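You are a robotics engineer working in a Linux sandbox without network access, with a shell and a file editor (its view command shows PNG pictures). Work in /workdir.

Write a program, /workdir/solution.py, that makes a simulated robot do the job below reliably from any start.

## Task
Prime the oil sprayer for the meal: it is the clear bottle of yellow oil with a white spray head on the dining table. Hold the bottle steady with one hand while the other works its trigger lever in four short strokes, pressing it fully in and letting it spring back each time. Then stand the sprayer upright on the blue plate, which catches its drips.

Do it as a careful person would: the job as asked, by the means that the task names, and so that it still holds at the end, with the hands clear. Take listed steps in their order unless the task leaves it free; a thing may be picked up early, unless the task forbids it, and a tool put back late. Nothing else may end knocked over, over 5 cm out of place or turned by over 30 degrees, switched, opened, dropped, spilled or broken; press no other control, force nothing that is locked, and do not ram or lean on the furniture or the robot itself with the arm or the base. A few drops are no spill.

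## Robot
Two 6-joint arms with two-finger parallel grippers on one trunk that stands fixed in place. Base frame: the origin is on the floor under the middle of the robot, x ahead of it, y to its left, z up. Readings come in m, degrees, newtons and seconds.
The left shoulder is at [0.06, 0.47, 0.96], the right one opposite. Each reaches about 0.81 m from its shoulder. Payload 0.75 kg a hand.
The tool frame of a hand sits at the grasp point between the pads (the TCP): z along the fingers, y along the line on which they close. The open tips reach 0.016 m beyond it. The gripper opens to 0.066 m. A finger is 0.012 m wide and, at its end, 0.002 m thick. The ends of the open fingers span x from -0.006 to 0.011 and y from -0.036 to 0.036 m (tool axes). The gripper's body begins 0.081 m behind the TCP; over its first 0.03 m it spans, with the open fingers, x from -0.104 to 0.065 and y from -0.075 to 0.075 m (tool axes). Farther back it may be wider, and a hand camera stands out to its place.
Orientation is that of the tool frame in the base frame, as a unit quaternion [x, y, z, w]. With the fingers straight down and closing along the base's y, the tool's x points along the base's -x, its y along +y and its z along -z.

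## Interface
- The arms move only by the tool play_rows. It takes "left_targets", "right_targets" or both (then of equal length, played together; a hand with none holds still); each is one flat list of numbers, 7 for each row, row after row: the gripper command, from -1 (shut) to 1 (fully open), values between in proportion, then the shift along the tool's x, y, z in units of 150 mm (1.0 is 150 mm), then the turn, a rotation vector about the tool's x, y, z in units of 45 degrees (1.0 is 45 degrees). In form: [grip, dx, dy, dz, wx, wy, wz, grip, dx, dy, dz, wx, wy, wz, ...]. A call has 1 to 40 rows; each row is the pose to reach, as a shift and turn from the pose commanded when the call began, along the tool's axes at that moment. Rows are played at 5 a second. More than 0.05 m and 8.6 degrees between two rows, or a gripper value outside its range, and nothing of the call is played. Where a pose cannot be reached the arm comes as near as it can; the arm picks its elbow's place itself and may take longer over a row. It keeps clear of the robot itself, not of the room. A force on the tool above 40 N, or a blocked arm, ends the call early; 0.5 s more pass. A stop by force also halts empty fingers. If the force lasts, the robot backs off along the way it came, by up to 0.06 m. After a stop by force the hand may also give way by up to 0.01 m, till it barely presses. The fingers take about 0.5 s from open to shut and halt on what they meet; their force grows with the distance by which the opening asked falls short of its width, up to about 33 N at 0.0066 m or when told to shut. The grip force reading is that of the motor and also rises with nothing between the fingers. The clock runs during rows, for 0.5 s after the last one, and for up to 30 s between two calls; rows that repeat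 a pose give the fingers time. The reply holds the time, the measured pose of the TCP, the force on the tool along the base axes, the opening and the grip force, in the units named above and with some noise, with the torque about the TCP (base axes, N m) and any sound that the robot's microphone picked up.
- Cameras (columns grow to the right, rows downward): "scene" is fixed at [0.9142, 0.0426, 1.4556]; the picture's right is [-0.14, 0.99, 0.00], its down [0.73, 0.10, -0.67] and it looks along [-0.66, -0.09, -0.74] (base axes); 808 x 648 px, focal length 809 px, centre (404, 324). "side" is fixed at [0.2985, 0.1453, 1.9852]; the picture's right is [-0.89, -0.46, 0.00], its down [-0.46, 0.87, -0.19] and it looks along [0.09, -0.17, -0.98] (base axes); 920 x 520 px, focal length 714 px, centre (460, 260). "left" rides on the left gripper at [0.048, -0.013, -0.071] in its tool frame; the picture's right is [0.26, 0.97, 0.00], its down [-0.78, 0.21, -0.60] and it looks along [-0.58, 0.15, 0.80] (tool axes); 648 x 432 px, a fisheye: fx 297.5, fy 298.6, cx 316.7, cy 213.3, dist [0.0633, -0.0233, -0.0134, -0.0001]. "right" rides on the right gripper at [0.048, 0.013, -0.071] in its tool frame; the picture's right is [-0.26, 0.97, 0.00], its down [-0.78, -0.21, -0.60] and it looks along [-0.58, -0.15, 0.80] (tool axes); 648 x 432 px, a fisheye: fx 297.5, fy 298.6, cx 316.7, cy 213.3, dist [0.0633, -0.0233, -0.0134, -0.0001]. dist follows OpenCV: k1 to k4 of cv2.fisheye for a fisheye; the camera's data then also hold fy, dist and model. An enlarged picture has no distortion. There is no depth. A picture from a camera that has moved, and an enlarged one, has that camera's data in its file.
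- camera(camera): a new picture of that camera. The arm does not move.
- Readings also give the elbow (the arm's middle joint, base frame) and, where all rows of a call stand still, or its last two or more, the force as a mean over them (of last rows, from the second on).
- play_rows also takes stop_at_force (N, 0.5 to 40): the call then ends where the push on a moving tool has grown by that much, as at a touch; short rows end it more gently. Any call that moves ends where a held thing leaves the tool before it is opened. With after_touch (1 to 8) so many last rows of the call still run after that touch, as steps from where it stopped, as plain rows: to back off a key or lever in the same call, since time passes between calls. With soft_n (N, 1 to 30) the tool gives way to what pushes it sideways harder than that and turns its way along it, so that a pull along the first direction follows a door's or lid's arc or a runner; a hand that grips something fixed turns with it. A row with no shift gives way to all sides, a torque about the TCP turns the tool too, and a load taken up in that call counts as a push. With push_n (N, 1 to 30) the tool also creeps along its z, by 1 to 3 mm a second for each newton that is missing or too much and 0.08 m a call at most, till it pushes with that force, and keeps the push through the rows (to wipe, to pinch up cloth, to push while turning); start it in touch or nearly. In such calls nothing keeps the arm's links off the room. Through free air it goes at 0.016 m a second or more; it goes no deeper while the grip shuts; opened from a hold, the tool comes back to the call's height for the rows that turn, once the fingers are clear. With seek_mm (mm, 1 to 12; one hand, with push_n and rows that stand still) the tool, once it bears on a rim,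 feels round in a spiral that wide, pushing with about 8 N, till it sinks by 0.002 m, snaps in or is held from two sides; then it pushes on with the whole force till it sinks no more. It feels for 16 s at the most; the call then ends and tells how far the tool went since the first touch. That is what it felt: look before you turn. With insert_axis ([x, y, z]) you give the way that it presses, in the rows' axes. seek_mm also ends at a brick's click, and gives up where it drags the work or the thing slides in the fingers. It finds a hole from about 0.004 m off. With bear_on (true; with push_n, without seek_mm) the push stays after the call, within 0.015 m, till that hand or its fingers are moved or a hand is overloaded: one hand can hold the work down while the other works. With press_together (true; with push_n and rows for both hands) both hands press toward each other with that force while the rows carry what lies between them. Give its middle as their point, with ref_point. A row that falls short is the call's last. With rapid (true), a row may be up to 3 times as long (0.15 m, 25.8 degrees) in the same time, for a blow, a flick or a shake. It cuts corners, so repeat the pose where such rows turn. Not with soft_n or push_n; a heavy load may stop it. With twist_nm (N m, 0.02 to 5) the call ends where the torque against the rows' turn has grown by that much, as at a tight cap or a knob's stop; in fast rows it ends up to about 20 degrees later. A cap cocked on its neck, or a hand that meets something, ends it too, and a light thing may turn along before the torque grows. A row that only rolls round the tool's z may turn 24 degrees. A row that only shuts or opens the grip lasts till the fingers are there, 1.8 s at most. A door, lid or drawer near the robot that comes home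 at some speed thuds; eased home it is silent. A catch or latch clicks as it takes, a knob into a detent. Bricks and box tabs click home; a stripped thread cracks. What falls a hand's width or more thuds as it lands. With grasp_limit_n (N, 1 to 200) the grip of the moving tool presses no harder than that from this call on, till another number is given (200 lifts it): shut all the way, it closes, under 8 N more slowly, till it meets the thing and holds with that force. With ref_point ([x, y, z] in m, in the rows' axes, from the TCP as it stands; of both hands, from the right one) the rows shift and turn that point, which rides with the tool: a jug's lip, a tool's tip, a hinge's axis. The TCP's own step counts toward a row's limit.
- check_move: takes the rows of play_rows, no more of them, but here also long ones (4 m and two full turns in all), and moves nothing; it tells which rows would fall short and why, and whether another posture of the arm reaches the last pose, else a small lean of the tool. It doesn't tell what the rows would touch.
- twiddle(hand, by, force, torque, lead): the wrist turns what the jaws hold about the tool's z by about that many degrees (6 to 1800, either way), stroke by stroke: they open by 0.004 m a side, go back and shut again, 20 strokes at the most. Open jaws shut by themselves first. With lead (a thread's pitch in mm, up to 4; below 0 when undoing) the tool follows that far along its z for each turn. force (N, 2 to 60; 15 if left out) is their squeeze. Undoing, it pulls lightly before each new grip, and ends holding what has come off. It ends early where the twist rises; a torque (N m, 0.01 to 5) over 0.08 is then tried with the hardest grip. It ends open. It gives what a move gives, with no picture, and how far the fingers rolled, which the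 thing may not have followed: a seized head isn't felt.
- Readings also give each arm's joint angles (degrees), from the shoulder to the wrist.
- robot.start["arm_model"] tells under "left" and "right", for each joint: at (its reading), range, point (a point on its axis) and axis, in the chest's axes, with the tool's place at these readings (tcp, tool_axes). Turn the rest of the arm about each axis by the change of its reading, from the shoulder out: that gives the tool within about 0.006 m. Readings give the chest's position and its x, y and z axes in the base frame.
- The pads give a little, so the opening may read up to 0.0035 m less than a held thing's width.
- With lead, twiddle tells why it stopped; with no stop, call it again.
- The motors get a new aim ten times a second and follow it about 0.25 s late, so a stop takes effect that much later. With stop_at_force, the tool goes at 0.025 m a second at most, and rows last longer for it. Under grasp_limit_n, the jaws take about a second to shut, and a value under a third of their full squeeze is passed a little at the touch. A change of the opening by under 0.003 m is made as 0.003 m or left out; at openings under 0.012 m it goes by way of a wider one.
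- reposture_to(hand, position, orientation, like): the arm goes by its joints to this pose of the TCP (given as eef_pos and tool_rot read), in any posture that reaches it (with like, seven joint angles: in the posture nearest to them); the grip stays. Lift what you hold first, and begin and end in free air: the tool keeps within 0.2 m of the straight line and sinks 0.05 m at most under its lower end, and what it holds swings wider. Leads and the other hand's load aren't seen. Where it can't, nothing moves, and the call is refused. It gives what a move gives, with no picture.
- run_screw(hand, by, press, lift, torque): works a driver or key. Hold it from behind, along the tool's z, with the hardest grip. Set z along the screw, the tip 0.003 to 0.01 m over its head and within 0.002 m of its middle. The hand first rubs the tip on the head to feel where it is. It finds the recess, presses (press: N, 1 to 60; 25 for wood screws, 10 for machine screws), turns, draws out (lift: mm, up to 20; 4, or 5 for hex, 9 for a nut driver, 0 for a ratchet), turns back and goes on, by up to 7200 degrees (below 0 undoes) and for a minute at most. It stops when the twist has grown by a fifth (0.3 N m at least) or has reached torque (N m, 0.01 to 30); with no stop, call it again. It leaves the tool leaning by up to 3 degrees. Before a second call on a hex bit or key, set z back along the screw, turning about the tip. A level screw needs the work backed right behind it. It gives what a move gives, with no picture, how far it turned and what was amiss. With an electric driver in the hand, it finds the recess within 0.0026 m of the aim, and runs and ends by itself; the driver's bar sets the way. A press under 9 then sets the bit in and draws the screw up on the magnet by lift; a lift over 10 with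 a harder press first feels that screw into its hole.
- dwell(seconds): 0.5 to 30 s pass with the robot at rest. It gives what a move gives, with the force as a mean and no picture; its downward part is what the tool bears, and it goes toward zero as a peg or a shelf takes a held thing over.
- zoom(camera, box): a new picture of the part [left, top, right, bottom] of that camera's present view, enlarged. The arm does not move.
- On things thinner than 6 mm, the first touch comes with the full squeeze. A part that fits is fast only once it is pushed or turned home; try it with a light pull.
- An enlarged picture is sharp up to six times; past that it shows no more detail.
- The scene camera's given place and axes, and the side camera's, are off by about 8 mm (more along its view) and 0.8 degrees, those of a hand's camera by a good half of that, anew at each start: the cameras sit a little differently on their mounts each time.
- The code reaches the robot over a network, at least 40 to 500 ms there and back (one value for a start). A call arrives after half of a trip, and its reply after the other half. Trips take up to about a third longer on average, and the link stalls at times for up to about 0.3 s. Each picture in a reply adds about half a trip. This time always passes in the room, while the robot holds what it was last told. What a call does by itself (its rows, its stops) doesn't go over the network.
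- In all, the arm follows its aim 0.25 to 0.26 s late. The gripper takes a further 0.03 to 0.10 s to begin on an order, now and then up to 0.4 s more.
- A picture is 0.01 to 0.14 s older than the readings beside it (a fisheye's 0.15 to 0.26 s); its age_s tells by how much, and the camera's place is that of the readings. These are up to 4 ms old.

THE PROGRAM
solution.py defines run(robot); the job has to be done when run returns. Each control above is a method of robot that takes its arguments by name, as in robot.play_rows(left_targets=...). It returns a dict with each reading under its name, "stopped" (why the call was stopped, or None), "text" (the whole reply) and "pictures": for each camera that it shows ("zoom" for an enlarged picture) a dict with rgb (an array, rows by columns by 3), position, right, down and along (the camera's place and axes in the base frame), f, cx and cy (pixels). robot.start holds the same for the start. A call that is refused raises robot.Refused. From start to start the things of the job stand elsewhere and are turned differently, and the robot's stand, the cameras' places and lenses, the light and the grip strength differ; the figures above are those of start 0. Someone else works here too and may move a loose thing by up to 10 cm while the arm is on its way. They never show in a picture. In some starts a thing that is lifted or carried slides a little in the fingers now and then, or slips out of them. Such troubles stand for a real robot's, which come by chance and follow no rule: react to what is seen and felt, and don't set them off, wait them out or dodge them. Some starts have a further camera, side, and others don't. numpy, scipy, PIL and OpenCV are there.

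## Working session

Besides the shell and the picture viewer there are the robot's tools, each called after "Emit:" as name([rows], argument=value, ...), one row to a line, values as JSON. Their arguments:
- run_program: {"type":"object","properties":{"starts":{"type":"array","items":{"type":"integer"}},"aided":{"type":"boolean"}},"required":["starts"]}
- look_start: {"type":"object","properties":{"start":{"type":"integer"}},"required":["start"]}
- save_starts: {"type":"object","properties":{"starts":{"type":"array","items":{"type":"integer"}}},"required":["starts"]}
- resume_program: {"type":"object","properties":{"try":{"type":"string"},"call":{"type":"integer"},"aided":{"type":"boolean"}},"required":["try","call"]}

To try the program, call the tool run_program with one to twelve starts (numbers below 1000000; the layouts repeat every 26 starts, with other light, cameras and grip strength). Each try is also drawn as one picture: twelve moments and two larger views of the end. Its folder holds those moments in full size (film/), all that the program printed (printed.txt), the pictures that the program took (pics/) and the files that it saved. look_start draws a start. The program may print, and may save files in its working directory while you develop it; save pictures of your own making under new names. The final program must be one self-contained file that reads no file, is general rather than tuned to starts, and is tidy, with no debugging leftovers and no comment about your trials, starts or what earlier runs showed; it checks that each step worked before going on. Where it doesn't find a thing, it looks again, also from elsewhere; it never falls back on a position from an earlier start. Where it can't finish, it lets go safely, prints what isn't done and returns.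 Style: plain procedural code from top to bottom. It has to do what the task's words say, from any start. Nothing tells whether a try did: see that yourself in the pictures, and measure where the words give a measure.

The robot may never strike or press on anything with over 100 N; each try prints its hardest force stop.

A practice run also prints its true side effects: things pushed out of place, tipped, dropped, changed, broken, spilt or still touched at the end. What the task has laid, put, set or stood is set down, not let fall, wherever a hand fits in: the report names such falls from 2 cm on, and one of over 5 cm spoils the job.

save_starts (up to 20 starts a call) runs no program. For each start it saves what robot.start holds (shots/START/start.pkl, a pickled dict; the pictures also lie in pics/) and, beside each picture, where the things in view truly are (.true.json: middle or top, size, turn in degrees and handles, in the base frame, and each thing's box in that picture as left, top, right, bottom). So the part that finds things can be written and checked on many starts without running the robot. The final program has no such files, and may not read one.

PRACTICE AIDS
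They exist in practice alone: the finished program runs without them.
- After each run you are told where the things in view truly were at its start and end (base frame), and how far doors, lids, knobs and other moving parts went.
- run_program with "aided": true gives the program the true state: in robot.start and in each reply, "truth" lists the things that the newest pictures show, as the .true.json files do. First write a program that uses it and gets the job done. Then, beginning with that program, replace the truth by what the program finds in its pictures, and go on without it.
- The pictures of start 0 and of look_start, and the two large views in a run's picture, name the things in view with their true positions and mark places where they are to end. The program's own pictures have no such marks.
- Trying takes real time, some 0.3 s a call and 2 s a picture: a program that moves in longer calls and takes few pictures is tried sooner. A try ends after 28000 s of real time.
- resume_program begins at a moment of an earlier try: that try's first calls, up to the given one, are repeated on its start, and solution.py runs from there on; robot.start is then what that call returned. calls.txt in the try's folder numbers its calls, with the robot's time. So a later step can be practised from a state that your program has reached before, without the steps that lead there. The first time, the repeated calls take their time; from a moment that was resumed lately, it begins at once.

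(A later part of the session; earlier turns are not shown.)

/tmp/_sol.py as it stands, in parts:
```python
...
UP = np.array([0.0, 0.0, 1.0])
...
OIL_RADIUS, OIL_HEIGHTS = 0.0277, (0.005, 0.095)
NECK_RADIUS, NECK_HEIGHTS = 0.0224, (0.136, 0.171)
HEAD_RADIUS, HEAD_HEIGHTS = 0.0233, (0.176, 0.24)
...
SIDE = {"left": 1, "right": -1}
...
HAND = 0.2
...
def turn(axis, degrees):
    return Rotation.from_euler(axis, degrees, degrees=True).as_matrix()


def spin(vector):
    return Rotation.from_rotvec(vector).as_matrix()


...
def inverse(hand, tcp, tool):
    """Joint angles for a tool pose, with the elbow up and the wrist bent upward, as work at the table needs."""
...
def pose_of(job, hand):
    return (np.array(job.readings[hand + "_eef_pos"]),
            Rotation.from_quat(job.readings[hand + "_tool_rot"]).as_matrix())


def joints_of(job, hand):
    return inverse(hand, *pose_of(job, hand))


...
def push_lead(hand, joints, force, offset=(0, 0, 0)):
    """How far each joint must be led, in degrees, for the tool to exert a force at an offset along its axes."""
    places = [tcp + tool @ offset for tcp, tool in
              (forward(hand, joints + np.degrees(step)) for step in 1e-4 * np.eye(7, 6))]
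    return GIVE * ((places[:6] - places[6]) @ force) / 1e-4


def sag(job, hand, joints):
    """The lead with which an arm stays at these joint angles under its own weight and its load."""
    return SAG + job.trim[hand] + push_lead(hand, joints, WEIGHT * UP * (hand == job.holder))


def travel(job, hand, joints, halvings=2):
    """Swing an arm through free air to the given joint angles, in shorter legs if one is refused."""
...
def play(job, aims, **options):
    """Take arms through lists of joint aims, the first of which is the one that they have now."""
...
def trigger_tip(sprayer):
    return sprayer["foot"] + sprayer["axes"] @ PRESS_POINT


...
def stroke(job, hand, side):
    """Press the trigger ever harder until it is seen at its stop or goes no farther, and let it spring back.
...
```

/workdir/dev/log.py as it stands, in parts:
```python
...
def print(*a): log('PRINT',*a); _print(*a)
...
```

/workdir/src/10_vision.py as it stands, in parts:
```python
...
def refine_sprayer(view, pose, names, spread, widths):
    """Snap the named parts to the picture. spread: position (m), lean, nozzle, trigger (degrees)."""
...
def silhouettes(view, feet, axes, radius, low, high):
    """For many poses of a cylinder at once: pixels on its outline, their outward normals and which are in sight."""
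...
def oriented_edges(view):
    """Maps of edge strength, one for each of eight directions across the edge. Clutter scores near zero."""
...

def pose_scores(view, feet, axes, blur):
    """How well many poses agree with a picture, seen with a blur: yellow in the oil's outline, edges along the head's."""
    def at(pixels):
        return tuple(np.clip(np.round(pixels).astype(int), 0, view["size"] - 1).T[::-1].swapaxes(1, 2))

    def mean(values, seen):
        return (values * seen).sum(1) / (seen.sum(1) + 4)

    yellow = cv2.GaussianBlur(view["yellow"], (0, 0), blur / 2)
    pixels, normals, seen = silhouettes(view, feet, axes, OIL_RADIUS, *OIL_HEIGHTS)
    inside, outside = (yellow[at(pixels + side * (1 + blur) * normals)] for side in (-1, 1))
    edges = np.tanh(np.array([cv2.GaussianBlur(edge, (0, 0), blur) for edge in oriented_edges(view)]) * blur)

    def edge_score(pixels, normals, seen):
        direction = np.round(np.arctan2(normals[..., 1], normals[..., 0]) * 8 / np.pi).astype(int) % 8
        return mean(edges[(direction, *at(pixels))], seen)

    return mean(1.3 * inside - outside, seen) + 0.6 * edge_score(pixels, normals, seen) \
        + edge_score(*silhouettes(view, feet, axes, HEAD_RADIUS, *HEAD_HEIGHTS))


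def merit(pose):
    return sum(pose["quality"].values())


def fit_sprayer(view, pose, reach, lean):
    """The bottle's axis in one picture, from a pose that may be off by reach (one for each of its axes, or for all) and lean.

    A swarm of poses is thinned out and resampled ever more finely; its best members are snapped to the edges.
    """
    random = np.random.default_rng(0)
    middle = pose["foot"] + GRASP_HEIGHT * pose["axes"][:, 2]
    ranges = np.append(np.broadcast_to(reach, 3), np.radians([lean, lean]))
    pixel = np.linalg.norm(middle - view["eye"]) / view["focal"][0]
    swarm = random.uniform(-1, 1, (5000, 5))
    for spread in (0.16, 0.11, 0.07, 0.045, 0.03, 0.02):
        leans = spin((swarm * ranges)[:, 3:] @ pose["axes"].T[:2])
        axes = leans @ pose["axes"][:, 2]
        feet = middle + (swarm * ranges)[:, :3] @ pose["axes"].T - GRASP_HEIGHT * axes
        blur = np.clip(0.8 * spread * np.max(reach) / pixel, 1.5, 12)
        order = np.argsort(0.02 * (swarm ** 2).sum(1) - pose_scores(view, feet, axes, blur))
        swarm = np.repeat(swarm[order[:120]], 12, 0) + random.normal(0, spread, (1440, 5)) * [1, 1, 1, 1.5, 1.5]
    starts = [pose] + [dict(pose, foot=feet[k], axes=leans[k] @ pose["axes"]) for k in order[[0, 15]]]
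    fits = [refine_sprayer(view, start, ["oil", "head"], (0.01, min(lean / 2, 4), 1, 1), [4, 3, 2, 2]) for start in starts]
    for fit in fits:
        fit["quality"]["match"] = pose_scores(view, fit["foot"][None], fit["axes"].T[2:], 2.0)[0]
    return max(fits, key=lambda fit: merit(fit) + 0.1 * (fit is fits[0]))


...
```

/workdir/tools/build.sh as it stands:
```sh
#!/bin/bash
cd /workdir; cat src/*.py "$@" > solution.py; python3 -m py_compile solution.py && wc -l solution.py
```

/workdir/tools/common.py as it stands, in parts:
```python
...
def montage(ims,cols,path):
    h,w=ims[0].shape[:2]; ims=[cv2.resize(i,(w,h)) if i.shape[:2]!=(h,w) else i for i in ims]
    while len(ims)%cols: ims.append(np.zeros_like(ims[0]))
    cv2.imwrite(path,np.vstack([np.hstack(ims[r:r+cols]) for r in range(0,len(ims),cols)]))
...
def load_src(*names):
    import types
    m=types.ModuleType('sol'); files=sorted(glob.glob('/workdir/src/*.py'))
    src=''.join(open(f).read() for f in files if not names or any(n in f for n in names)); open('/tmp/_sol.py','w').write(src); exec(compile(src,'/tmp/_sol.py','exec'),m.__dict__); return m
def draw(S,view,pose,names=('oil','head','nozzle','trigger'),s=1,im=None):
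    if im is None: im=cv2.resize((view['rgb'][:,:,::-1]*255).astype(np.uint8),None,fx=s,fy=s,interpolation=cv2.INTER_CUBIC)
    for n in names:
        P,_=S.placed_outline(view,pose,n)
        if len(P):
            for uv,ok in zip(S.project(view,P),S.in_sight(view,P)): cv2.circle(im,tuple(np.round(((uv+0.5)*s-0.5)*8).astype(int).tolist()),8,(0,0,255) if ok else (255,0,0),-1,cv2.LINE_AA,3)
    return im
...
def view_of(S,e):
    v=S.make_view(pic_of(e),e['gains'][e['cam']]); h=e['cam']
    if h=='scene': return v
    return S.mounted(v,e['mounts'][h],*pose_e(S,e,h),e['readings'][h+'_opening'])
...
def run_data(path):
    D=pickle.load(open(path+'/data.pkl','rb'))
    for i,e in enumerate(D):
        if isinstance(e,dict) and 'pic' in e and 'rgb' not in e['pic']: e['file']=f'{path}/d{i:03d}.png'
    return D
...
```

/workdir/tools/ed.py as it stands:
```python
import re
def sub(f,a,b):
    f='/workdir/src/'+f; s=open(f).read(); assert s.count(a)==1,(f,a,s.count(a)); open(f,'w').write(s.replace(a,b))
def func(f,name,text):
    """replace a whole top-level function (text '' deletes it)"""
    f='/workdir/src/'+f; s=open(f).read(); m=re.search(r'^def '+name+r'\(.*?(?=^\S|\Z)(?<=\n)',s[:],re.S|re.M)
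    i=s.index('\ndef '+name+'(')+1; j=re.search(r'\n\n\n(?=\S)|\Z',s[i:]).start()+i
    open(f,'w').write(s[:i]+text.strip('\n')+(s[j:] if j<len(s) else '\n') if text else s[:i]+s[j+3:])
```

View /tmp/a.png

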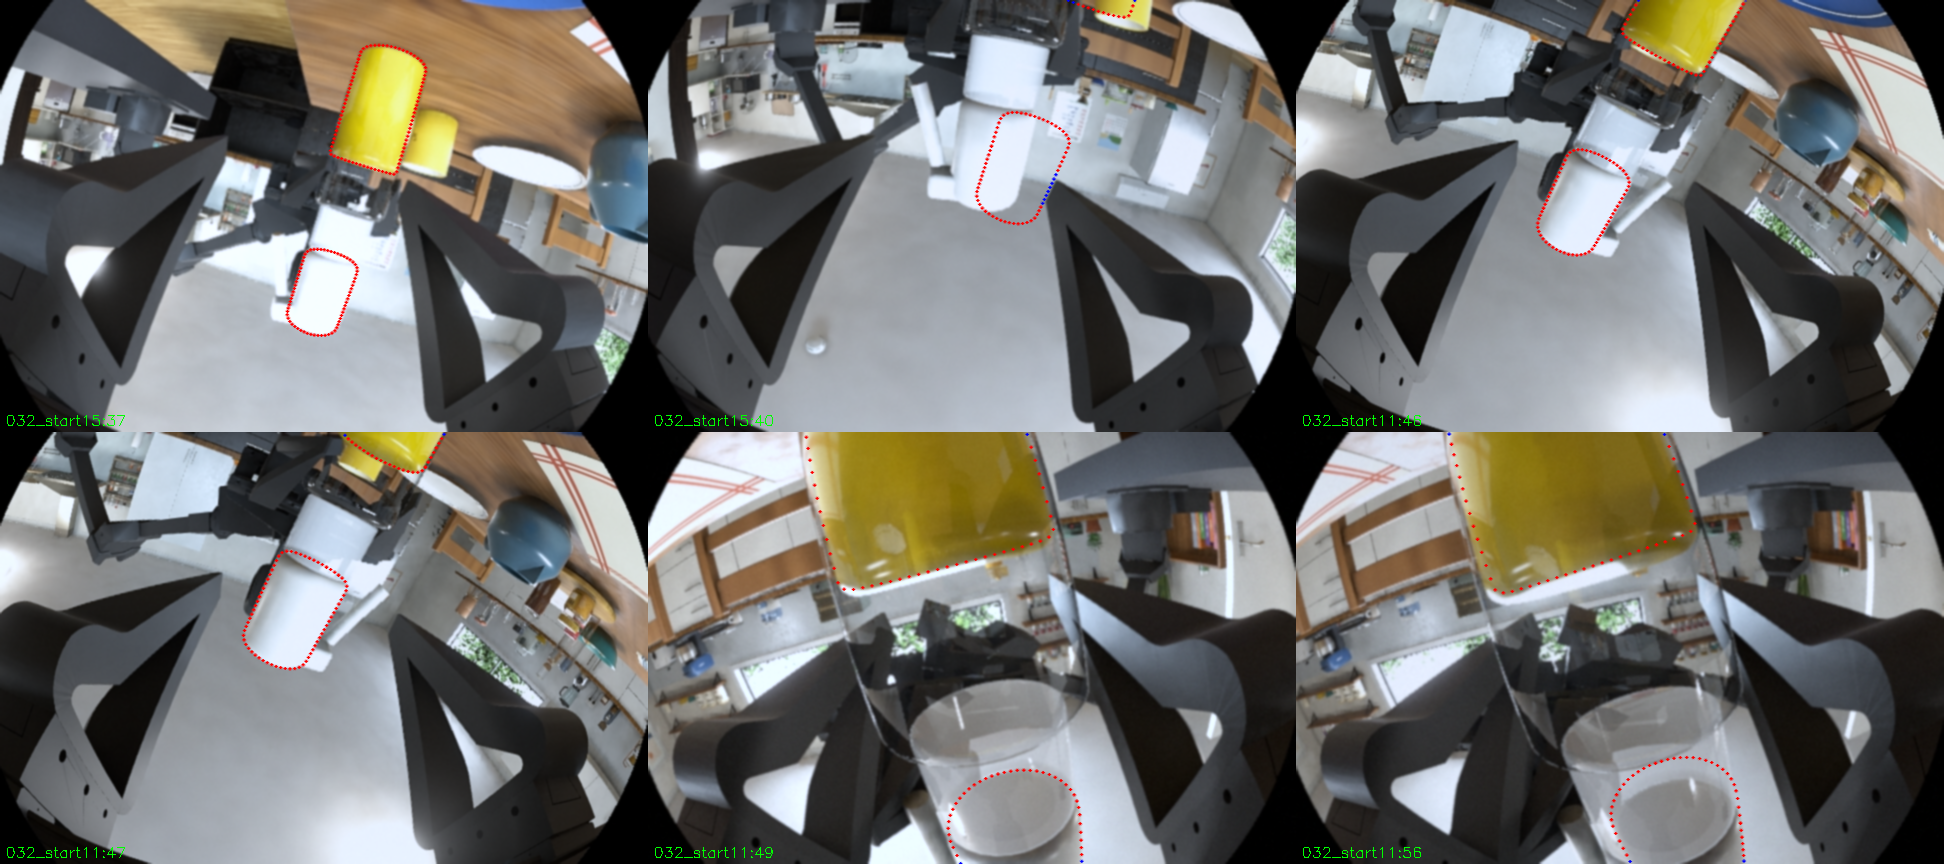

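```bash
cd /workdir; cat > /tmp/m.py <<'E'
import sys; sys.path.insert(0,'/workdir/tools')
from common import *
S=load_src(); np.set_printoptions(suppress=True,precision=1,linewidth=200)
D=run_data('/workdir/runs/032_start17')
for i in list(range(38,47)):
    e=D[i]; r=e['readings']; print(i,e['tag'],e['cam'],r['t'],r['left_force'],r['right_force'],r['right_joint angles'])
print(D[46]['readings']['text'][:900])
E
python3 /tmp/m.py; grep -n -A14 ">approach_trigger" runs/032_start11/log.txt | cut -c1-200; grep -h "STOPPED" -A4 runs/032_start17/log.txt runs/032_start7/log.txt runs/032_start9/log.txt | cut -c1-400; grep -n "^1[0-9][0-9] \|stopped" runs/032_start17/calls.txt | head -5 | cut -c1-300
```

```text
38 survey scene 146.8 [2.8, -1.8, 1.6] [-11.0, -3.4, -1.8] [20.1, 43.6, 0.0, 84.0, -82.7, -61.1, 54.6]
39 survey left 146.8 [2.8, -1.8, 1.6] [-11.0, -3.4, -1.8] [20.1, 43.6, 0.0, 84.0, -82.7, -61.1, 54.6]
40 survey scene 150.1 [-13.0, 5.4, -14.7] [-7.6, -1.7, -2.2] [20.1, 43.6, 0.0, 83.9, -82.7, -61.2, 54.4]
41 survey left 150.1 [-13.0, 5.4, -14.7] [-7.6, -1.7, -2.2] [20.1, 43.6, 0.0, 83.9, -82.7, -61.2, 54.4]
42 prime/approach_trigger left 159.8 [28.6, -12.7, -4.0] [-3.0, -0.5, -3.3] [20.1, 43.6, 0.0, 83.7, -82.7, -61.2, 54.4]
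43 prime/approach_trigger left 166.1 [15.7, -7.7, -1.4] [-1.4, -0.7, -3.1] [20.0, 43.6, 0.0, 83.6, -82.7, -61.2, 54.4]
44 prime right 171.3 [3.2, -2.2, -2.7] [-1.0, 0.1, -2.5] [20.0, 43.6, 0.0, 83.6, -82.7, -61.2, 54.4]
45 prime/stroke right 178.1 [-11.8, 4.4, -0.3] [12.6, 0.9, -3.3] [19.8, 43.6, 0.0, 83.7, -81.9, -61.3, 54.6]
46 prime/stroke right 180.6 [-29.5, 17.4, -0.8] [13.8, -0.8, -3.3] [19.8, 43.6, 0.0, 83.8, -81.8, -61.1, 54.7]
t: 180.6
left_eef_pos: [0.4772, -0.0991, 0.969]
left_tool_rot: [0.594, 0.482, -0.425, 0.485]
left_force: [-29.5, 17.4, -0.8]
left_wrist_torque: [-0.16, 0.21, -0.05]
left_opening: 0.0
left_gripper_force: 25.5
left_joint angles: [41.2, 53.9, 0.0, 52.8, -88.9, -50.0, 66.7]
left_elbow: [0.269, 0.2869, 1.0891]
right_eef_pos: [0.5474, -0.1107, 0.9155]
right_tool_rot: [-0.498, 0.59, 0.422, 0.475]
right_force: [13.8, -0.8, -3.3]
right_wrist_torque: [0.02, 0.71, -0.08]
right_opening: 0.0571
right_gripper_force: 33.0
right_joint angles: [19.8, 43.6, 0.0, 83.8, -81.8, -61.1, 54.7]
right_elbow: [0.2951, -0.385, 1.136]
left joints allow a turn about the tool's z of: [240.0, -110.0]
right joints allow a turn about the tool's z of: [120.0, -220.0]
chest position: [0.0, -0.0, 0.96]
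chest axes: [[1.0, 0.0, -0.0001], [0.0, 1.0, 0.0], [0.0001, 0.0, 1.0]]
164:  >approach_trigger #97 left -92.315
165-    travel l [0.45  0.151 1.184] F[ 0 -1  4] o0.066 err [0.6 0.6 0.7] q[22.7, -1.4, 0.0, 99.6, -96.2, -46.4, 61.0] t186.8
166-    travel l [0.417 0.166 0.951] F[1 0 4] o0.066 err [2.3 0.3 3. ] q[22.5, 11.7, 0.0, 118.0, -95.9, -46.6, 61.0] t188.0
167-    fit [45] foot [0.4447 0.0298 0.7697] lean [-4.4 -0.2] nz 5.1 q [0.51, 0.81, 1.52]
168-    drive l [0.407 0.124 0.94 ] F[-2  0 -3] o0.066 err [-2.1  0.4 -2.4] [ 0.4  0.4 -0.4] t192.5 [true (0.467,0.038,0.787) nz 10 tilt 0 trig -0.0]
169-    fit [46] foot [0.4529 0.0288 0.7849] lean [-6.  -2.4] nz 5.0 q [0.73, 0.49, 1.39]
170-    drive l [0.412 0.117 0.959] F[ 4 -2 -2] o0.066 err [ 1.  -1.4  2.3] [-0.2 -0.3  0.2] t195.1 [true (0.467,0.038,0.787) nz 10 tilt 0 trig -0.0]
171-    fit [47] foot [0.4613 0.022  0.7812] lean [-7.8  1.1] nz 5.1 q [0.44, 0.72, 1.11]
172-    sight_trigger [47] foot [0.4604 0.0222 0.7803] lean [-7.6  1.2] nz 4.9 q [0.29, 0.5, 0.71, 0.71, 0.69]
173-    set_grip l [0.412 0.118 0.96 ] F[-2 -1  0] o0.0 [true (0.467,0.038,0.787) nz 10 tilt 0 trig -0.0]
174-    drive l [0.502 0.079 0.952] F[ 3 -1 -2] o0.0 err [-1.8  0.2 -2.6] [0.1 0.2 0.1] t200.9 [true (0.467,0.038,0.787) nz 10 tilt 0 trig -0.0]
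175-  <approach_trigger [0.5105 0.0243 0.957 ]
176-  trigger_angle 0.5603179214132414 grip point in tool [ 7.6  0.3 -3. ] axis [-55.3  -0.4 -14.9] nozzle -90.4 [true (0.467,0.038,0.787) nz 10 tilt 0 trig -0.0] [48] push 8.0 F [3.0, 4.0] o0.0561 
177-  drive l [0.512 0.026 0.955] F[-2  3  0] o0.0 err [ 1.1  1.6 -2.2] [0.4 0.3 0.1] t204.3 [true (0.469,0.035,0.784) nz 9 tilt 7 trig -0.0]
178-  >stroke #108 left -1.0
    STOPPED play_rows stopped in row 4 (left hand): the force on the tool passed its limit at 40 N (the readings are from after the stop); the commanded pose is now the measured one | t: 197.8
left_eef_pos: [0.4748, -0.1026, 0.9702]
left_tool_rot: [0.597, 0.481, -0.426, 0.48]
left_force: [-8.3, 4.0, 0.7]
left_wrist_torque: [0.01, 0.04, 0.39]
--
    STOPPED play_rows stopped in row 4 (left hand): the force on the tool passed its limit at 40 N (the readings are from after the stop); the commanded pose is now the measured one | t: 239.2
left_eef_pos: [0.4109, -0.1144, 0.9598]
left_tool_rot: [0.607, 0.504, -0.44, 0.428]
left_force: [-4.7, 0.6, -0.5]
left_wrist_torque: [-0.06, 0.05, 0.0]
--
    STOPPED play_rows stopped in row 4 (right hand): the force on the tool passed its limit at 40 N (the readings are from after the stop); the commanded pose is now the measured one | t: 337.4
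left_eef_pos: [0.4861, 0.1279, 0.8957]
left_tool_rot: [0.47, 0.661, -0.36, 0.461]
left_force: [2.1, 2.5, 0.6]
left_wrist_torque: [-0.1, 0.24, 0.1]
100:100 178.1 s play_rows
101:101 178.2 s camera
102:102 180.6 s play_rows
103:103 180.7 s camera
104:104 183.1 s play_rows
```

```bash
cd /workdir; sed -n 94,101p runs/032_start17/calls.txt; cat > dev/x9.py <<'E'


def run(robot):
    np.set_printoptions(suppress=True,precision=2,linewidth=200); L=open('log.txt','w')
    job=SimpleNamespace(robot=robot,readings=robot.start,holder='right',grip={'left':-1,'right':-1},lead={},trim=dict.fromkeys(SIDE,np.zeros(6)))
    h='left'; job.lead['right']=sag(job,'right',joints_of(job,'right')); travel(job,h,joints_of(job,h))
    q0=joints_of(job,h); R=turn('z',q0[0])
    def show(tag,trig=False):
        t=[o.get('now') for o in robot.camera(camera='right')['truth'] if 'trigger' in o['name']] if trig else ''
        L.write(f"{tag} F {np.array(job.readings[h+'_force'])@R} dq {joints_of(job,h)-q0} holder {job.readings['right_force']} {t} {job.readings['stopped'] or ''}\n"); L.flush()
    show('synced')
    now=q0+job.lead[h]
    def go(aim_,n=3):
        nonlocal now
        play(job,{h:np.linspace(now,aim_,n)}); now=aim_
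    rest=now.copy()
    for k in range(3): go(rest,2); show('still')
    for k in range(6): go(rest+[-.3*(k%2+1),0,0,0,0,0]); show('base wiggle')
    for k in range(2): go(rest,2); show('still')
    for j in (2,1):
        for d in (.3,.6,0,-.3,-.6,0):
            go(rest+d*np.eye(6)[j]); show(f'joint {j} lead {d}')
    tcp,tool=pose_of(job,h); joints=joints_of(job,h); outward=pose_of(job,'right')[1][:,1]; hj=joints_of(job,'right'); hrest=hj+job.lead['right']
    hb=push_lead('right',hj,outward,np.array([-.066,.05,-.018])); b=push_lead(h,joints,-outward); L.write(f'brace {b} {hb}\n')
    for name,mask in (('as now',np.ones(6)),('no elbow',np.array([1,0,0,1,1,1])),('against',np.array([1,0,-1,1,1,1]))):
        hn=hrest
        for push in (8,10,12,14,16,0):
            swung=spin((0.022+0.0006*push)*(push>0)/HAND*UP)@tool
            a=rest+push*b*mask+inverse(h,tcp+HAND*(swung-tool)[:,2],swung)-joints; ha=hrest+push*hb
            if play(job,{h:np.linspace(now,a,5),'right':np.linspace(hn,ha,5)}): show('STOP'); return
            now,hn=a,ha; show(f'{name} {push}',True)
            go(now,2); show('    still')
E
tools/build.sh dev/x9.py
```

```text
94 166.2 s camera
95 168.7 s play_rows
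96 171.3 s play_rows
97 171.5 s camera
98 174.7 s play_rows
99 176.7 s play_rows
100 178.1 s play_rows
101 178.2 s camera
1376 solution.py
```

Emit:
resume_program(try="032_start17", call=99, aided=true)

```text
start 17: the program ran to its end; ended at 243 s after 78 calls; force stops 0; side effects: oil sprayer is still touched; picture: runs/033_start17/film.png
truly, at the start (base frame, m): oil sprayer middle [0.526, -0.168, 0.87], turned 101.0 degrees; oil sprayer trigger middle [0.533, -0.205, 0.943], turned to -0.0 degrees (shut 0.0, open 20.0); side plate middle [0.525, 0.064, 0.761], turned 0.0 degrees
truly, at the end (base frame, m): oil sprayer middle [0.521, -0.098, 0.909], turned -4.0 degrees; oil sprayer trigger middle [0.484, -0.1, 0.982], turned to -0.0 degrees (shut 0.0, open 20.0); side plate middle [0.525, 0.064, 0.761], turned 0.0 degrees; mug middle [0.674, -0.367, 0.798], turned -110.0 degrees; tea jug middle [0.879, -0.105, 0.807], turned -70.0 degrees; napkin middle [0.84, 0.14, 0.75], its own corners [[1.0, -0.02, 0.75], [1.0, 0.3, 0.75], [0.68, 0.3, 0.75], [0.68, -0.02, 0.75]], 100% lying open
truly, parts that move: oil sprayer trigger turns from 0 (shut) to 20 (open) degrees: -0 at the start, -0 to 20 on the way, -0 at the end
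```

```bash
cd /workdir; cat runs/033_start17/log.txt
```

```text
synced F [-9.8   0.73  1.  ] dq [0. 0. 0. 0. 0. 0.] holder [-0.3, 0.6, -4.5]  
still F [-9.81  0.59  0.4 ] dq [ 0.01  0.01 -0.04  0.02 -0.01 -0.04] holder [-0.6, 0.4, -3.3]  
still F [-13.42  -0.44  -0.9 ] dq [ 0.02  0.06 -0.13  0.35 -0.09 -0.47] holder [1.5, -0.3, -2.5]  
still F [-11.99  -0.25  -0.2 ] dq [ 0.03  0.08 -0.26  0.5  -0.13 -0.59] holder [-0.2, 0.2, -3.9]  
base wiggle F [11.79  1.4   0.  ] dq [-0.23  0.13 -0.28  0.38  0.06 -0.48] holder [0.3, -0.2, -4.3]  
base wiggle F [-18.01  -0.2   -0.9 ] dq [-0.45  0.05 -0.22  0.61  0.17 -0.48] holder [1.2, -0.4, -3.7]  
base wiggle F [-7.68 -1.4   0.3 ] dq [-0.43  0.05 -0.19  0.22  0.06 -0.1 ] holder [0.9, 0.0, -3.2]  
base wiggle F [15.51 -0.12  0.  ] dq [-0.43  0.08  0.09 -0.04 -0.02  0.25] holder [0.8, -0.2, -3.6]  
base wiggle F [-12.35  -0.3   -0.5 ] dq [-0.45  0.06  0.19 -0.19  0.02  0.22] holder [1.3, -0.3, -3.6]  
base wiggle F [8.35 1.85 0.2 ] dq [-0.46  0.04  0.18 -0.18  0.04  0.19] holder [0.0, -0.5, -3.2]  
still F [-4.98  0.83  0.7 ] dq [-0.13 -0.01  0.05 -0.    0.01  0.03] holder [-0.2, 1.1, -4.1]  
still F [0.88 0.37 0.8 ] dq [-0.11  0.07 -0.07 -0.03 -0.09 -0.04] holder [0.5, -0.1, -3.5]  
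joint 2 lead 0.3 F [ 5.07 -0.48  0.9 ] dq [-0.11  0.    0.02  0.21 -0.01 -0.16] holder [0.3, 0.3, -3.5]  
joint 2 lead 0.6 F [-3.87 -0.59  0.5 ] dq [-0.06  0.09 -0.1   0.28 -0.18 -0.33] holder [0.7, -0.7, -4.0]  
joint 2 lead 0 F [-12.52  -0.72  -0.3 ] dq [-0.05  0.08 -0.16  0.68 -0.17 -0.67] holder [-0.4, -0.5, -4.0]  
joint 2 lead -0.3 F [-16.18  -0.33  -0.8 ] dq [-0.04  0.11 -0.52  0.68 -0.16 -0.78] holder [-0.5, 0.3, -3.3]  
joint 2 lead -0.6 F [ 6.41  0.42 -0.9 ] dq [-0.05  0.02 -0.35 -0.02 -0.    0.1 ] holder [0.0, 0.4, -4.3]  
joint 2 lead 0 F [ 4.55 -0.8   0.2 ] dq [-0.03  0.18 -0.6   0.3  -0.12 -0.1 ] holder [0.0, -0.5, -4.3]  
joint 1 lead 0.3 F [-1.73  0.61  1.4 ] dq [-0.02  0.13 -0.54  0.63 -0.1  -0.33] holder [1.2, -0.4, -3.4]  
joint 1 lead 0.6 F [-18.72  -0.16   2.  ] dq [-0.04  0.07 -0.36  0.5   0.02 -0.29] holder [-0.2, -0.3, -4.5]  
joint 1 lead 0 F [-16.99  -0.77  -0.1 ] dq [-0.04  0.09 -0.44  0.54  0.02 -0.37] holder [0.6, 0.5, -4.6]  
joint 1 lead -0.3 F [ 0.58  0.24 -0.3 ] dq [-0.05  0.05 -0.36  0.33  0.08 -0.45] holder [0.2, -0.3, -4.0]  
joint 1 lead -0.6 F [ 6.71 -1.44 -2.1 ] dq [-0.04  0.07 -0.41  0.54  0.01 -0.36] holder [-0.1, 0.3, -3.8]  
joint 1 lead 0 F [ 1.53 -1.45  0.9 ] dq [-0.03  0.09 -0.46  0.26 -0.12 -0.03] holder [0.6, -0.4, -4.2]  
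brace [ 0.19  0.01 -0.03 -0.02  0.09  0.  ] [ 0.16 -0.01  0.04 -0.06 -0.07 -0.2 ]
as now 8 F [-0.63 -3.08  1.4 ] dq [-0.07  0.07 -0.45 -1.42  6.93 -0.55] holder [13.4, 0.2, -2.8] [10.1] 
    still F [-1.   -4.33  1.4 ] dq [-0.09  0.14 -0.44 -1.77  7.04 -0.47] holder [10.1, 0.2, -2.9]  
as now 10 F [-0.42 -6.21  0.9 ] dq [-0.15  0.03 -0.27 -1.89  7.55 -0.5 ] holder [17.7, 0.1, -2.7] [11.6] 
    still F [-1.96 -5.96  0.9 ] dq [-0.14  0.06 -0.31 -1.88  7.54 -0.51] holder [17.2, 0.0, -3.1]  
as now 12 F [-8.99 -6.13  1.  ] dq [-0.12  0.13 -0.32 -1.97  7.8  -0.5 ] holder [19.6, -1.4, -5.0] [13.6] 
    still F [-9.55 -7.15  0.1 ] dq [-0.09  0.17 -0.43 -1.81  7.74 -0.7 ] holder [19.1, -0.5, -3.9]  
as now 14 F [-1.99 -8.51  0.4 ] dq [-0.1   0.16 -0.49 -1.59  8.33 -0.88] holder [23.1, 0.7, -4.3] [16.7] 
    still F [-3.83 -8.39  0.6 ] dq [-0.08  0.17 -0.49 -1.6   8.32 -0.87] holder [20.9, 0.1, -3.8]  
as now 16 F [-11.85  -9.69   1.3 ] dq [-0.07  0.1  -0.37 -1.83  8.74 -0.71] holder [18.7, -1.2, -4.2] [18.9] 
    still F [-9.46 -9.99  1.2 ] dq [-0.07  0.05 -0.26 -1.93  8.84 -0.72] holder [17.8, -1.5, -3.9]  
as now 0 F [-3.13 -0.21  1.1 ] dq [ 0.29  0.16 -0.59  0.03  0.05 -0.17] holder [-13.9, -3.0, -3.5] [-0.0] 
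    still F [-5.67 -0.04  1.9 ] dq [ 0.28  0.19 -0.62  0.11  0.04 -0.17] holder [-13.6, -3.2, -2.5]  
no elbow 8 F [-21.03  -3.9    2.  ] dq [ 0.01  0.14 -0.57 -1.21  6.88 -0.84] holder [0.1, -5.6, -2.0] [10.9] 
    still F [-15.33  -4.49   2.2 ] dq [-0.    0.23 -0.73 -1.26  6.91 -1.04] holder [0.0, -5.0, -1.2]  
no elbow 10 F [ 0.85 -5.23  2.2 ] dq [-0.05  0.15 -0.33 -2.1   7.53 -0.32] holder [7.7, -3.9, -2.4] [12.8] 
    still F [-0.26 -4.87  1.  ] dq [-0.05  0.15 -0.33 -2.11  7.53 -0.3 ] holder [7.8, -3.5, -2.7]  
no elbow 12 F [-7.99 -7.12  0.1 ] dq [-0.07  0.15 -0.23 -2.09  7.84 -0.68] holder [20.3, -0.5, -3.2] [14.3] 
    still F [-13.28  -6.69   1.2 ] dq [-0.09  0.08 -0.11 -1.95  7.98 -0.57] holder [15.1, -3.0, -5.5]  
no elbow 14 F [-16.96  -8.71   0.5 ] dq [ 0.01  0.21 -0.23 -1.82  8.01 -0.87] holder [20.6, -2.2, -5.1] [16.7] 
    still F [-16.39  -8.75   0.7 ] dq [ 0.03  0.21 -0.33 -1.59  8.04 -0.98] holder [18.9, -3.0, -4.6]  
no elbow 16 F [ 1.87 -8.99 -0.2 ] dq [-0.    0.13  0.01 -2.35  8.88 -0.48] holder [20.7, -2.7, -4.7] [20.0] 
    still F [-12.59  -9.14   0.1 ] dq [-0.    0.14 -0.07 -2.14  8.91 -0.78] holder [8.1, -4.5, -3.8]  
no elbow 0 F [11.13  0.03 -0.8 ] dq [ 0.16  0.11  0.07  0.09  0.48 -0.17] holder [-3.6, -1.2, -2.3] [-0.0] 
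    still F [10.71  0.2   0.2 ] dq [ 0.14  0.05  0.19  0.04  0.5  -0.1 ] holder [-1.9, -0.7, -3.4]  
against 8 F [ 3.75 -4.29 -0.7 ] dq [-0.02  0.04  0.88 -1.86  6.88  0.61] holder [9.9, -0.5, -3.0] [10.9] 
    still F [ 3.35 -3.98 -1.9 ] dq [-0.05  0.12  0.7  -1.84  6.98  0.17] holder [9.4, -1.5, -3.9]  
against 10 F [-9.55 -5.03 -0.4 ] dq [-0.05  0.1   0.3  -1.21  7.57 -1.01] holder [3.8, -3.5, -1.9] [11.7] 
    still F [-9.65 -5.37  1.2 ] dq [-0.06  0.06  0.37 -1.28  7.68 -1.07] holder [5.4, -3.5, -2.8]  
against 12 F [-6.52 -7.43 -0.5 ] dq [-0.04  0.17  0.19 -1.5   8.17 -0.62] holder [17.4, -0.7, -3.7] [14.2] 
    still F [-2.53 -6.99 -0.1 ] dq [-0.05  0.1   0.38 -1.65  8.28 -0.56] holder [18.7, -0.5, -3.6]  
against 14 F [-27.55  -8.14  -0.1 ] dq [-0.02  0.16  0.26 -1.59  8.25 -0.64] holder [17.7, -0.4, -3.7] [15.5] 
    still F [-25.84  -7.97   1.2 ] dq [ 0.01  0.21  0.18 -1.56  8.22 -0.68] holder [26.3, 2.1, -4.1]  
against 16 F [-2.07 -8.58  0.3 ] dq [ 0.07  0.22  0.17 -1.73  8.96 -0.63] holder [15.3, -3.2, -3.7] [19.7] 
    still F [-2.37 -7.78  0.6 ] dq [ 0.07  0.18  0.29 -1.94  9.1  -0.5 ] holder [14.9, -2.6, -2.0]  
against 0 F [-7.2  -0.58 -1.1 ] dq [ 0.22  0.22 -0.05  0.15  0.29 -0.3 ] holder [-10.8, -4.4, -2.1] [-0.0] 
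    still F [ 2.28  0.13 -1.1 ] dq [ 0.2   0.17  0.02  0.14  0.34 -0.06] holder [-9.9, -3.9, -2.6]  
```

```bash
cd /workdir
cat > /tmp/e.py <<'E'
import sys; sys.path.insert(0,'/workdir/tools')
from ed import *
func('10_vision.py','pose_scores','''
def pose_scores(view, feet, axes, blur, lower):
    """How well many poses of the head and a lower part, the oil or the neck, agree with a blurred picture.

    Outlines should lie along edges, and the oil's should have yellow inside it only.
    """
    def at(pixels):
        return tuple(np.clip(np.round(pixels).astype(int), 0, view["size"] - 1).T[::-1].swapaxes(1, 2))

    def mean(values, seen):
        return (values * seen).sum(1) / (seen.sum(1) + 4)

    def edge_score(pixels, normals, seen):
        direction = np.round(np.arctan2(normals[..., 1], normals[..., 0]) * 8 / np.pi).astype(int) % 8
        return mean(edges[(direction, *at(pixels))], seen)

    edges = np.tanh(np.array([cv2.GaussianBlur(edge, (0, 0), blur) for edge in oriented_edges(view)]) * blur)
    head = edge_score(*silhouettes(view, feet, axes, HEAD_RADIUS, *HEAD_HEIGHTS))
    if lower == "neck":
        return head + edge_score(*silhouettes(view, feet, axes, NECK_RADIUS, *NECK_HEIGHTS))
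    yellow = cv2.GaussianBlur(view["yellow"], (0, 0), blur / 2)
    pixels, normals, seen = silhouettes(view, feet, axes, OIL_RADIUS, *OIL_HEIGHTS)
    inside, outside = (yellow[at(pixels + side * (1 + blur) * normals)] for side in (-1, 1))
    return head + mean(1.3 * inside - outside, seen) + 0.6 * edge_score(pixels, normals, seen)
''')
sub('10_vision.py','def fit_sprayer(view, pose, reach, lean):','def fit_sprayer(view, pose, reach, lean, lower="oil"):')
sub('10_vision.py','pose_scores(view, feet, axes, blur))','pose_scores(view, feet, axes, blur, lower))')
sub('10_vision.py','start, ["oil", "head"], (0.01','start, [lower, "head"], (0.01')
sub('10_vision.py','fit["axes"].T[2:], 2.0)[0]','fit["axes"].T[2:], 2.0, lower)[0]')
E
python3 /tmp/e.py; cat > tools/t_near.py <<'E'
import sys; sys.path.insert(0,'/workdir/tools')
from common import *
from multiprocessing import Pool
S=load_src(); np.set_printoptions(suppress=True,linewidth=200,precision=1)
J=[]
for r in sorted(glob.glob('/workdir/runs/0*/data.pkl')):
    n=r.split('/')[-2]
    if int(n[:3])<int(sys.argv[1]): continue
    D=run_data(r[:-9]); J+=[(n,i,e) for i,e in enumerate(D) if e['tag'].endswith('approach_trigger') and e.get('fits') and e['fits'][0]['args'][0]<.05][:6]
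def one(j):
    n,i,e=j; v=view_of(S,e); st=e['fits'][0]['start']; R=st['axes']; out=[]
    for lower in('oil','neck'):
        q=S.fit_sprayer(v,st,.025,9,lower); q2=S.refine_sprayer(v,q,list(S.CUES),(0.004,3,2,0.01),[4,3,2,2])
        out.append(f"m{S.merit(q):.1f} tip{(S.trigger_tip(q2)-S.trigger_tip(st))@R*1e3} lean{np.degrees(q2['axes'][:,2]@R)[:2]} q{np.array([q2['quality'].get(k,0) for k in S.CUES])}")
    return f"{n}:{i} "+' | '.join(out),draw(S,v,q2,list(S.CUES))
with Pool(2) as pool: R=pool.map(one,J)
for r in R: print(r[0])
pickle.dump(R,open('/tmp/near.pkl','wb')); montage([R[k][1] for k in np.linspace(0,len(R)-1,9).astype(int)],3,'/tmp/a.png')
E
export OMP_NUM_THREADS=1 OPENBLAS_NUM_THREADS=1; python3 tools/t_near.py 32
```

```text
032_start11:46 m2.6 tip[-2.8 -2.8  3. ] lean[-5.9 -2.1] q[0.7 0.8 0.6 0.8 0.5] | m2.4 tip[-2.9 -2.5  2.7] lean[-5.7 -2.5] q[0.5 0.8 0.6 0.9 0.5]
032_start11:47 m2.3 tip[ 0.1 -0.5  0.2] lean[-7.6  2.4] q[0.4 0.5 0.7 0.6 0.7] | m2.3 tip[-0.  -1.7  2.4] lean[-5.1 -5. ] q[0.3 0.8 0.7 0.9 0.7]
032_start14:20 m2.2 tip[ 0.1 -0.   0.2] lean[ 2.6 -0.1] q[0.3 0.9 0.5 0.8 0.4] | m2.4 tip[-0.7  2.1 -1.4] lean[ 3.2 -1.4] q[0.4 0.8 0.7 0.8 0.4]
032_start15:40 m1.6 tip[-42.9   3.3 -18.3] lean[-5. 13.] q[0.6 0.2 0.3 0.  0. ] | m2.4 tip[  7.3  -3.7 -30.9] lean[-1.8  7.3] q[0.  0.8 0.6 0.6 0.4]
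032_start15:59 m0.9 tip[  5.8  13.1 -26.8] lean[ 3.1 -3.1] q[0.1 0.3 0.5 0.1 0.3] | m2.4 tip[ 10.1  -8.9 -30.7] lean[-0.2  6.1] q[0.  0.9 0.5 0.9 0.7]
032_start15:80 m0.8 tip[  7.6  15.6 -19.2] lean[-0.3 -0.5] q[0.  0.3 0.5 0.4 0.1] | m2.2 tip[ 10.2  -4.6 -26.6] lean[-0.7  5.6] q[0.  0.9 0.5 0.9 0.6]
032_start15:98 m1.0 tip[  4.1  11.8 -10.7] lean[-0.1  1.9] q[0.  0.3 0.5 0.1 0.1] | m2.2 tip[  6.5  -4.7 -17.1] lean[0.  3.9] q[0.  0.9 0.3 0.9 0.6]
032_start15:117 m0.9 tip[  8.6  15.3 -18.1] lean[-0.2 -0.9] q[0.  0.4 0.5 0.3 0.2] | m2.4 tip[ 11.2  -6.4 -26.1] lean[-0.4  5.3] q[0.  0.9 0.5 0.9 0.7]
032_start15:136 m1.0 tip[  6.5  13.3 -22. ] lean[-0.1 -4.8] q[0.  0.4 0.6 0.4 0.2] | m2.3 tip[  9.1  -6.3 -28. ] lean[-0.8  6. ] q[0.  0.9 0.5 0.7 0.6]
032_start17:43 m2.7 tip[0.  0.2 0. ] lean[3.3 0.6] q[0.9 0.8 0.4 0.6 0.7] | m2.1 tip[ 0.  -0.8 -0.2] lean[3.1 1.4] q[0.4 0.8 0.4 0.6 0.7]
032_start17:70 m2.8 tip[ 0.   0.4 -0.1] lean[3.1 1.5] q[0.8 0.7 0.4 0.7 0.7] | m2.1 tip[ 0.   0.2 -0.1] lean[3.1 1.8] q[0.6 0.7 0.4 0.8 0.7]
032_start7:47 m2.6 tip[ 1.1 -0.  -0.6] lean[-0.7  5.6] q[0.7 0.8 0.4 0.8 0.8] | m2.1 tip[ 1.1 -0.3 -0.6] lean[-0.8  5.8] q[0.7 0.8 0.4 0.8 0.8]
032_start7:48 m2.5 tip[ 0.   0.2 -0.1] lean[-0.6  5.3] q[0.8 0.8 0.4 0.7 0.7] | m2.2 tip[ 0.  -0.1 -0. ] lean[-0.7  6. ] q[0.6 0.8 0.4 0.7 0.7]
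032_start7:73 m2.6 tip[ 0.8 -0.6 -0.3] lean[1.  4.6] q[0.7 0.7 0.4 0.7 0.8] | m2.1 tip[ 0.7 -0.7 -0.3] lean[1.  4.8] q[0.7 0.7 0.4 0.7 0.8]
032_start7:74 m2.5 tip[-0.  -0.4  0.1] lean[1.2 4.1] q[0.8 0.8 0.3 0.7 0.8] | m2.2 tip[-0.  -0.7  0.1] lean[1.2 4.6] q[0.6 0.8 0.3 0.7 0.8]
032_start9:57 m2.5 tip[ 0.1 -0.2  0.4] lean[-1.8  4.6] q[0.7 0.9 0.5 0.7 0.7] | m2.3 tip[0.1 1.1 0.2] lean[-2.3  2.5] q[0.3 0.9 0.5 0.7 0.6]
032_start9:90 m2.5 tip[ 0.1 -0.8  0. ] lean[-1.3  2.7] q[0.7 0.6 0.5 0.6 0.7] | m2.4 tip[ 0.2 -0.7  0.6] lean[-1.6  0.6] q[0.4 0.9 0.5 0.7 0.6]
```

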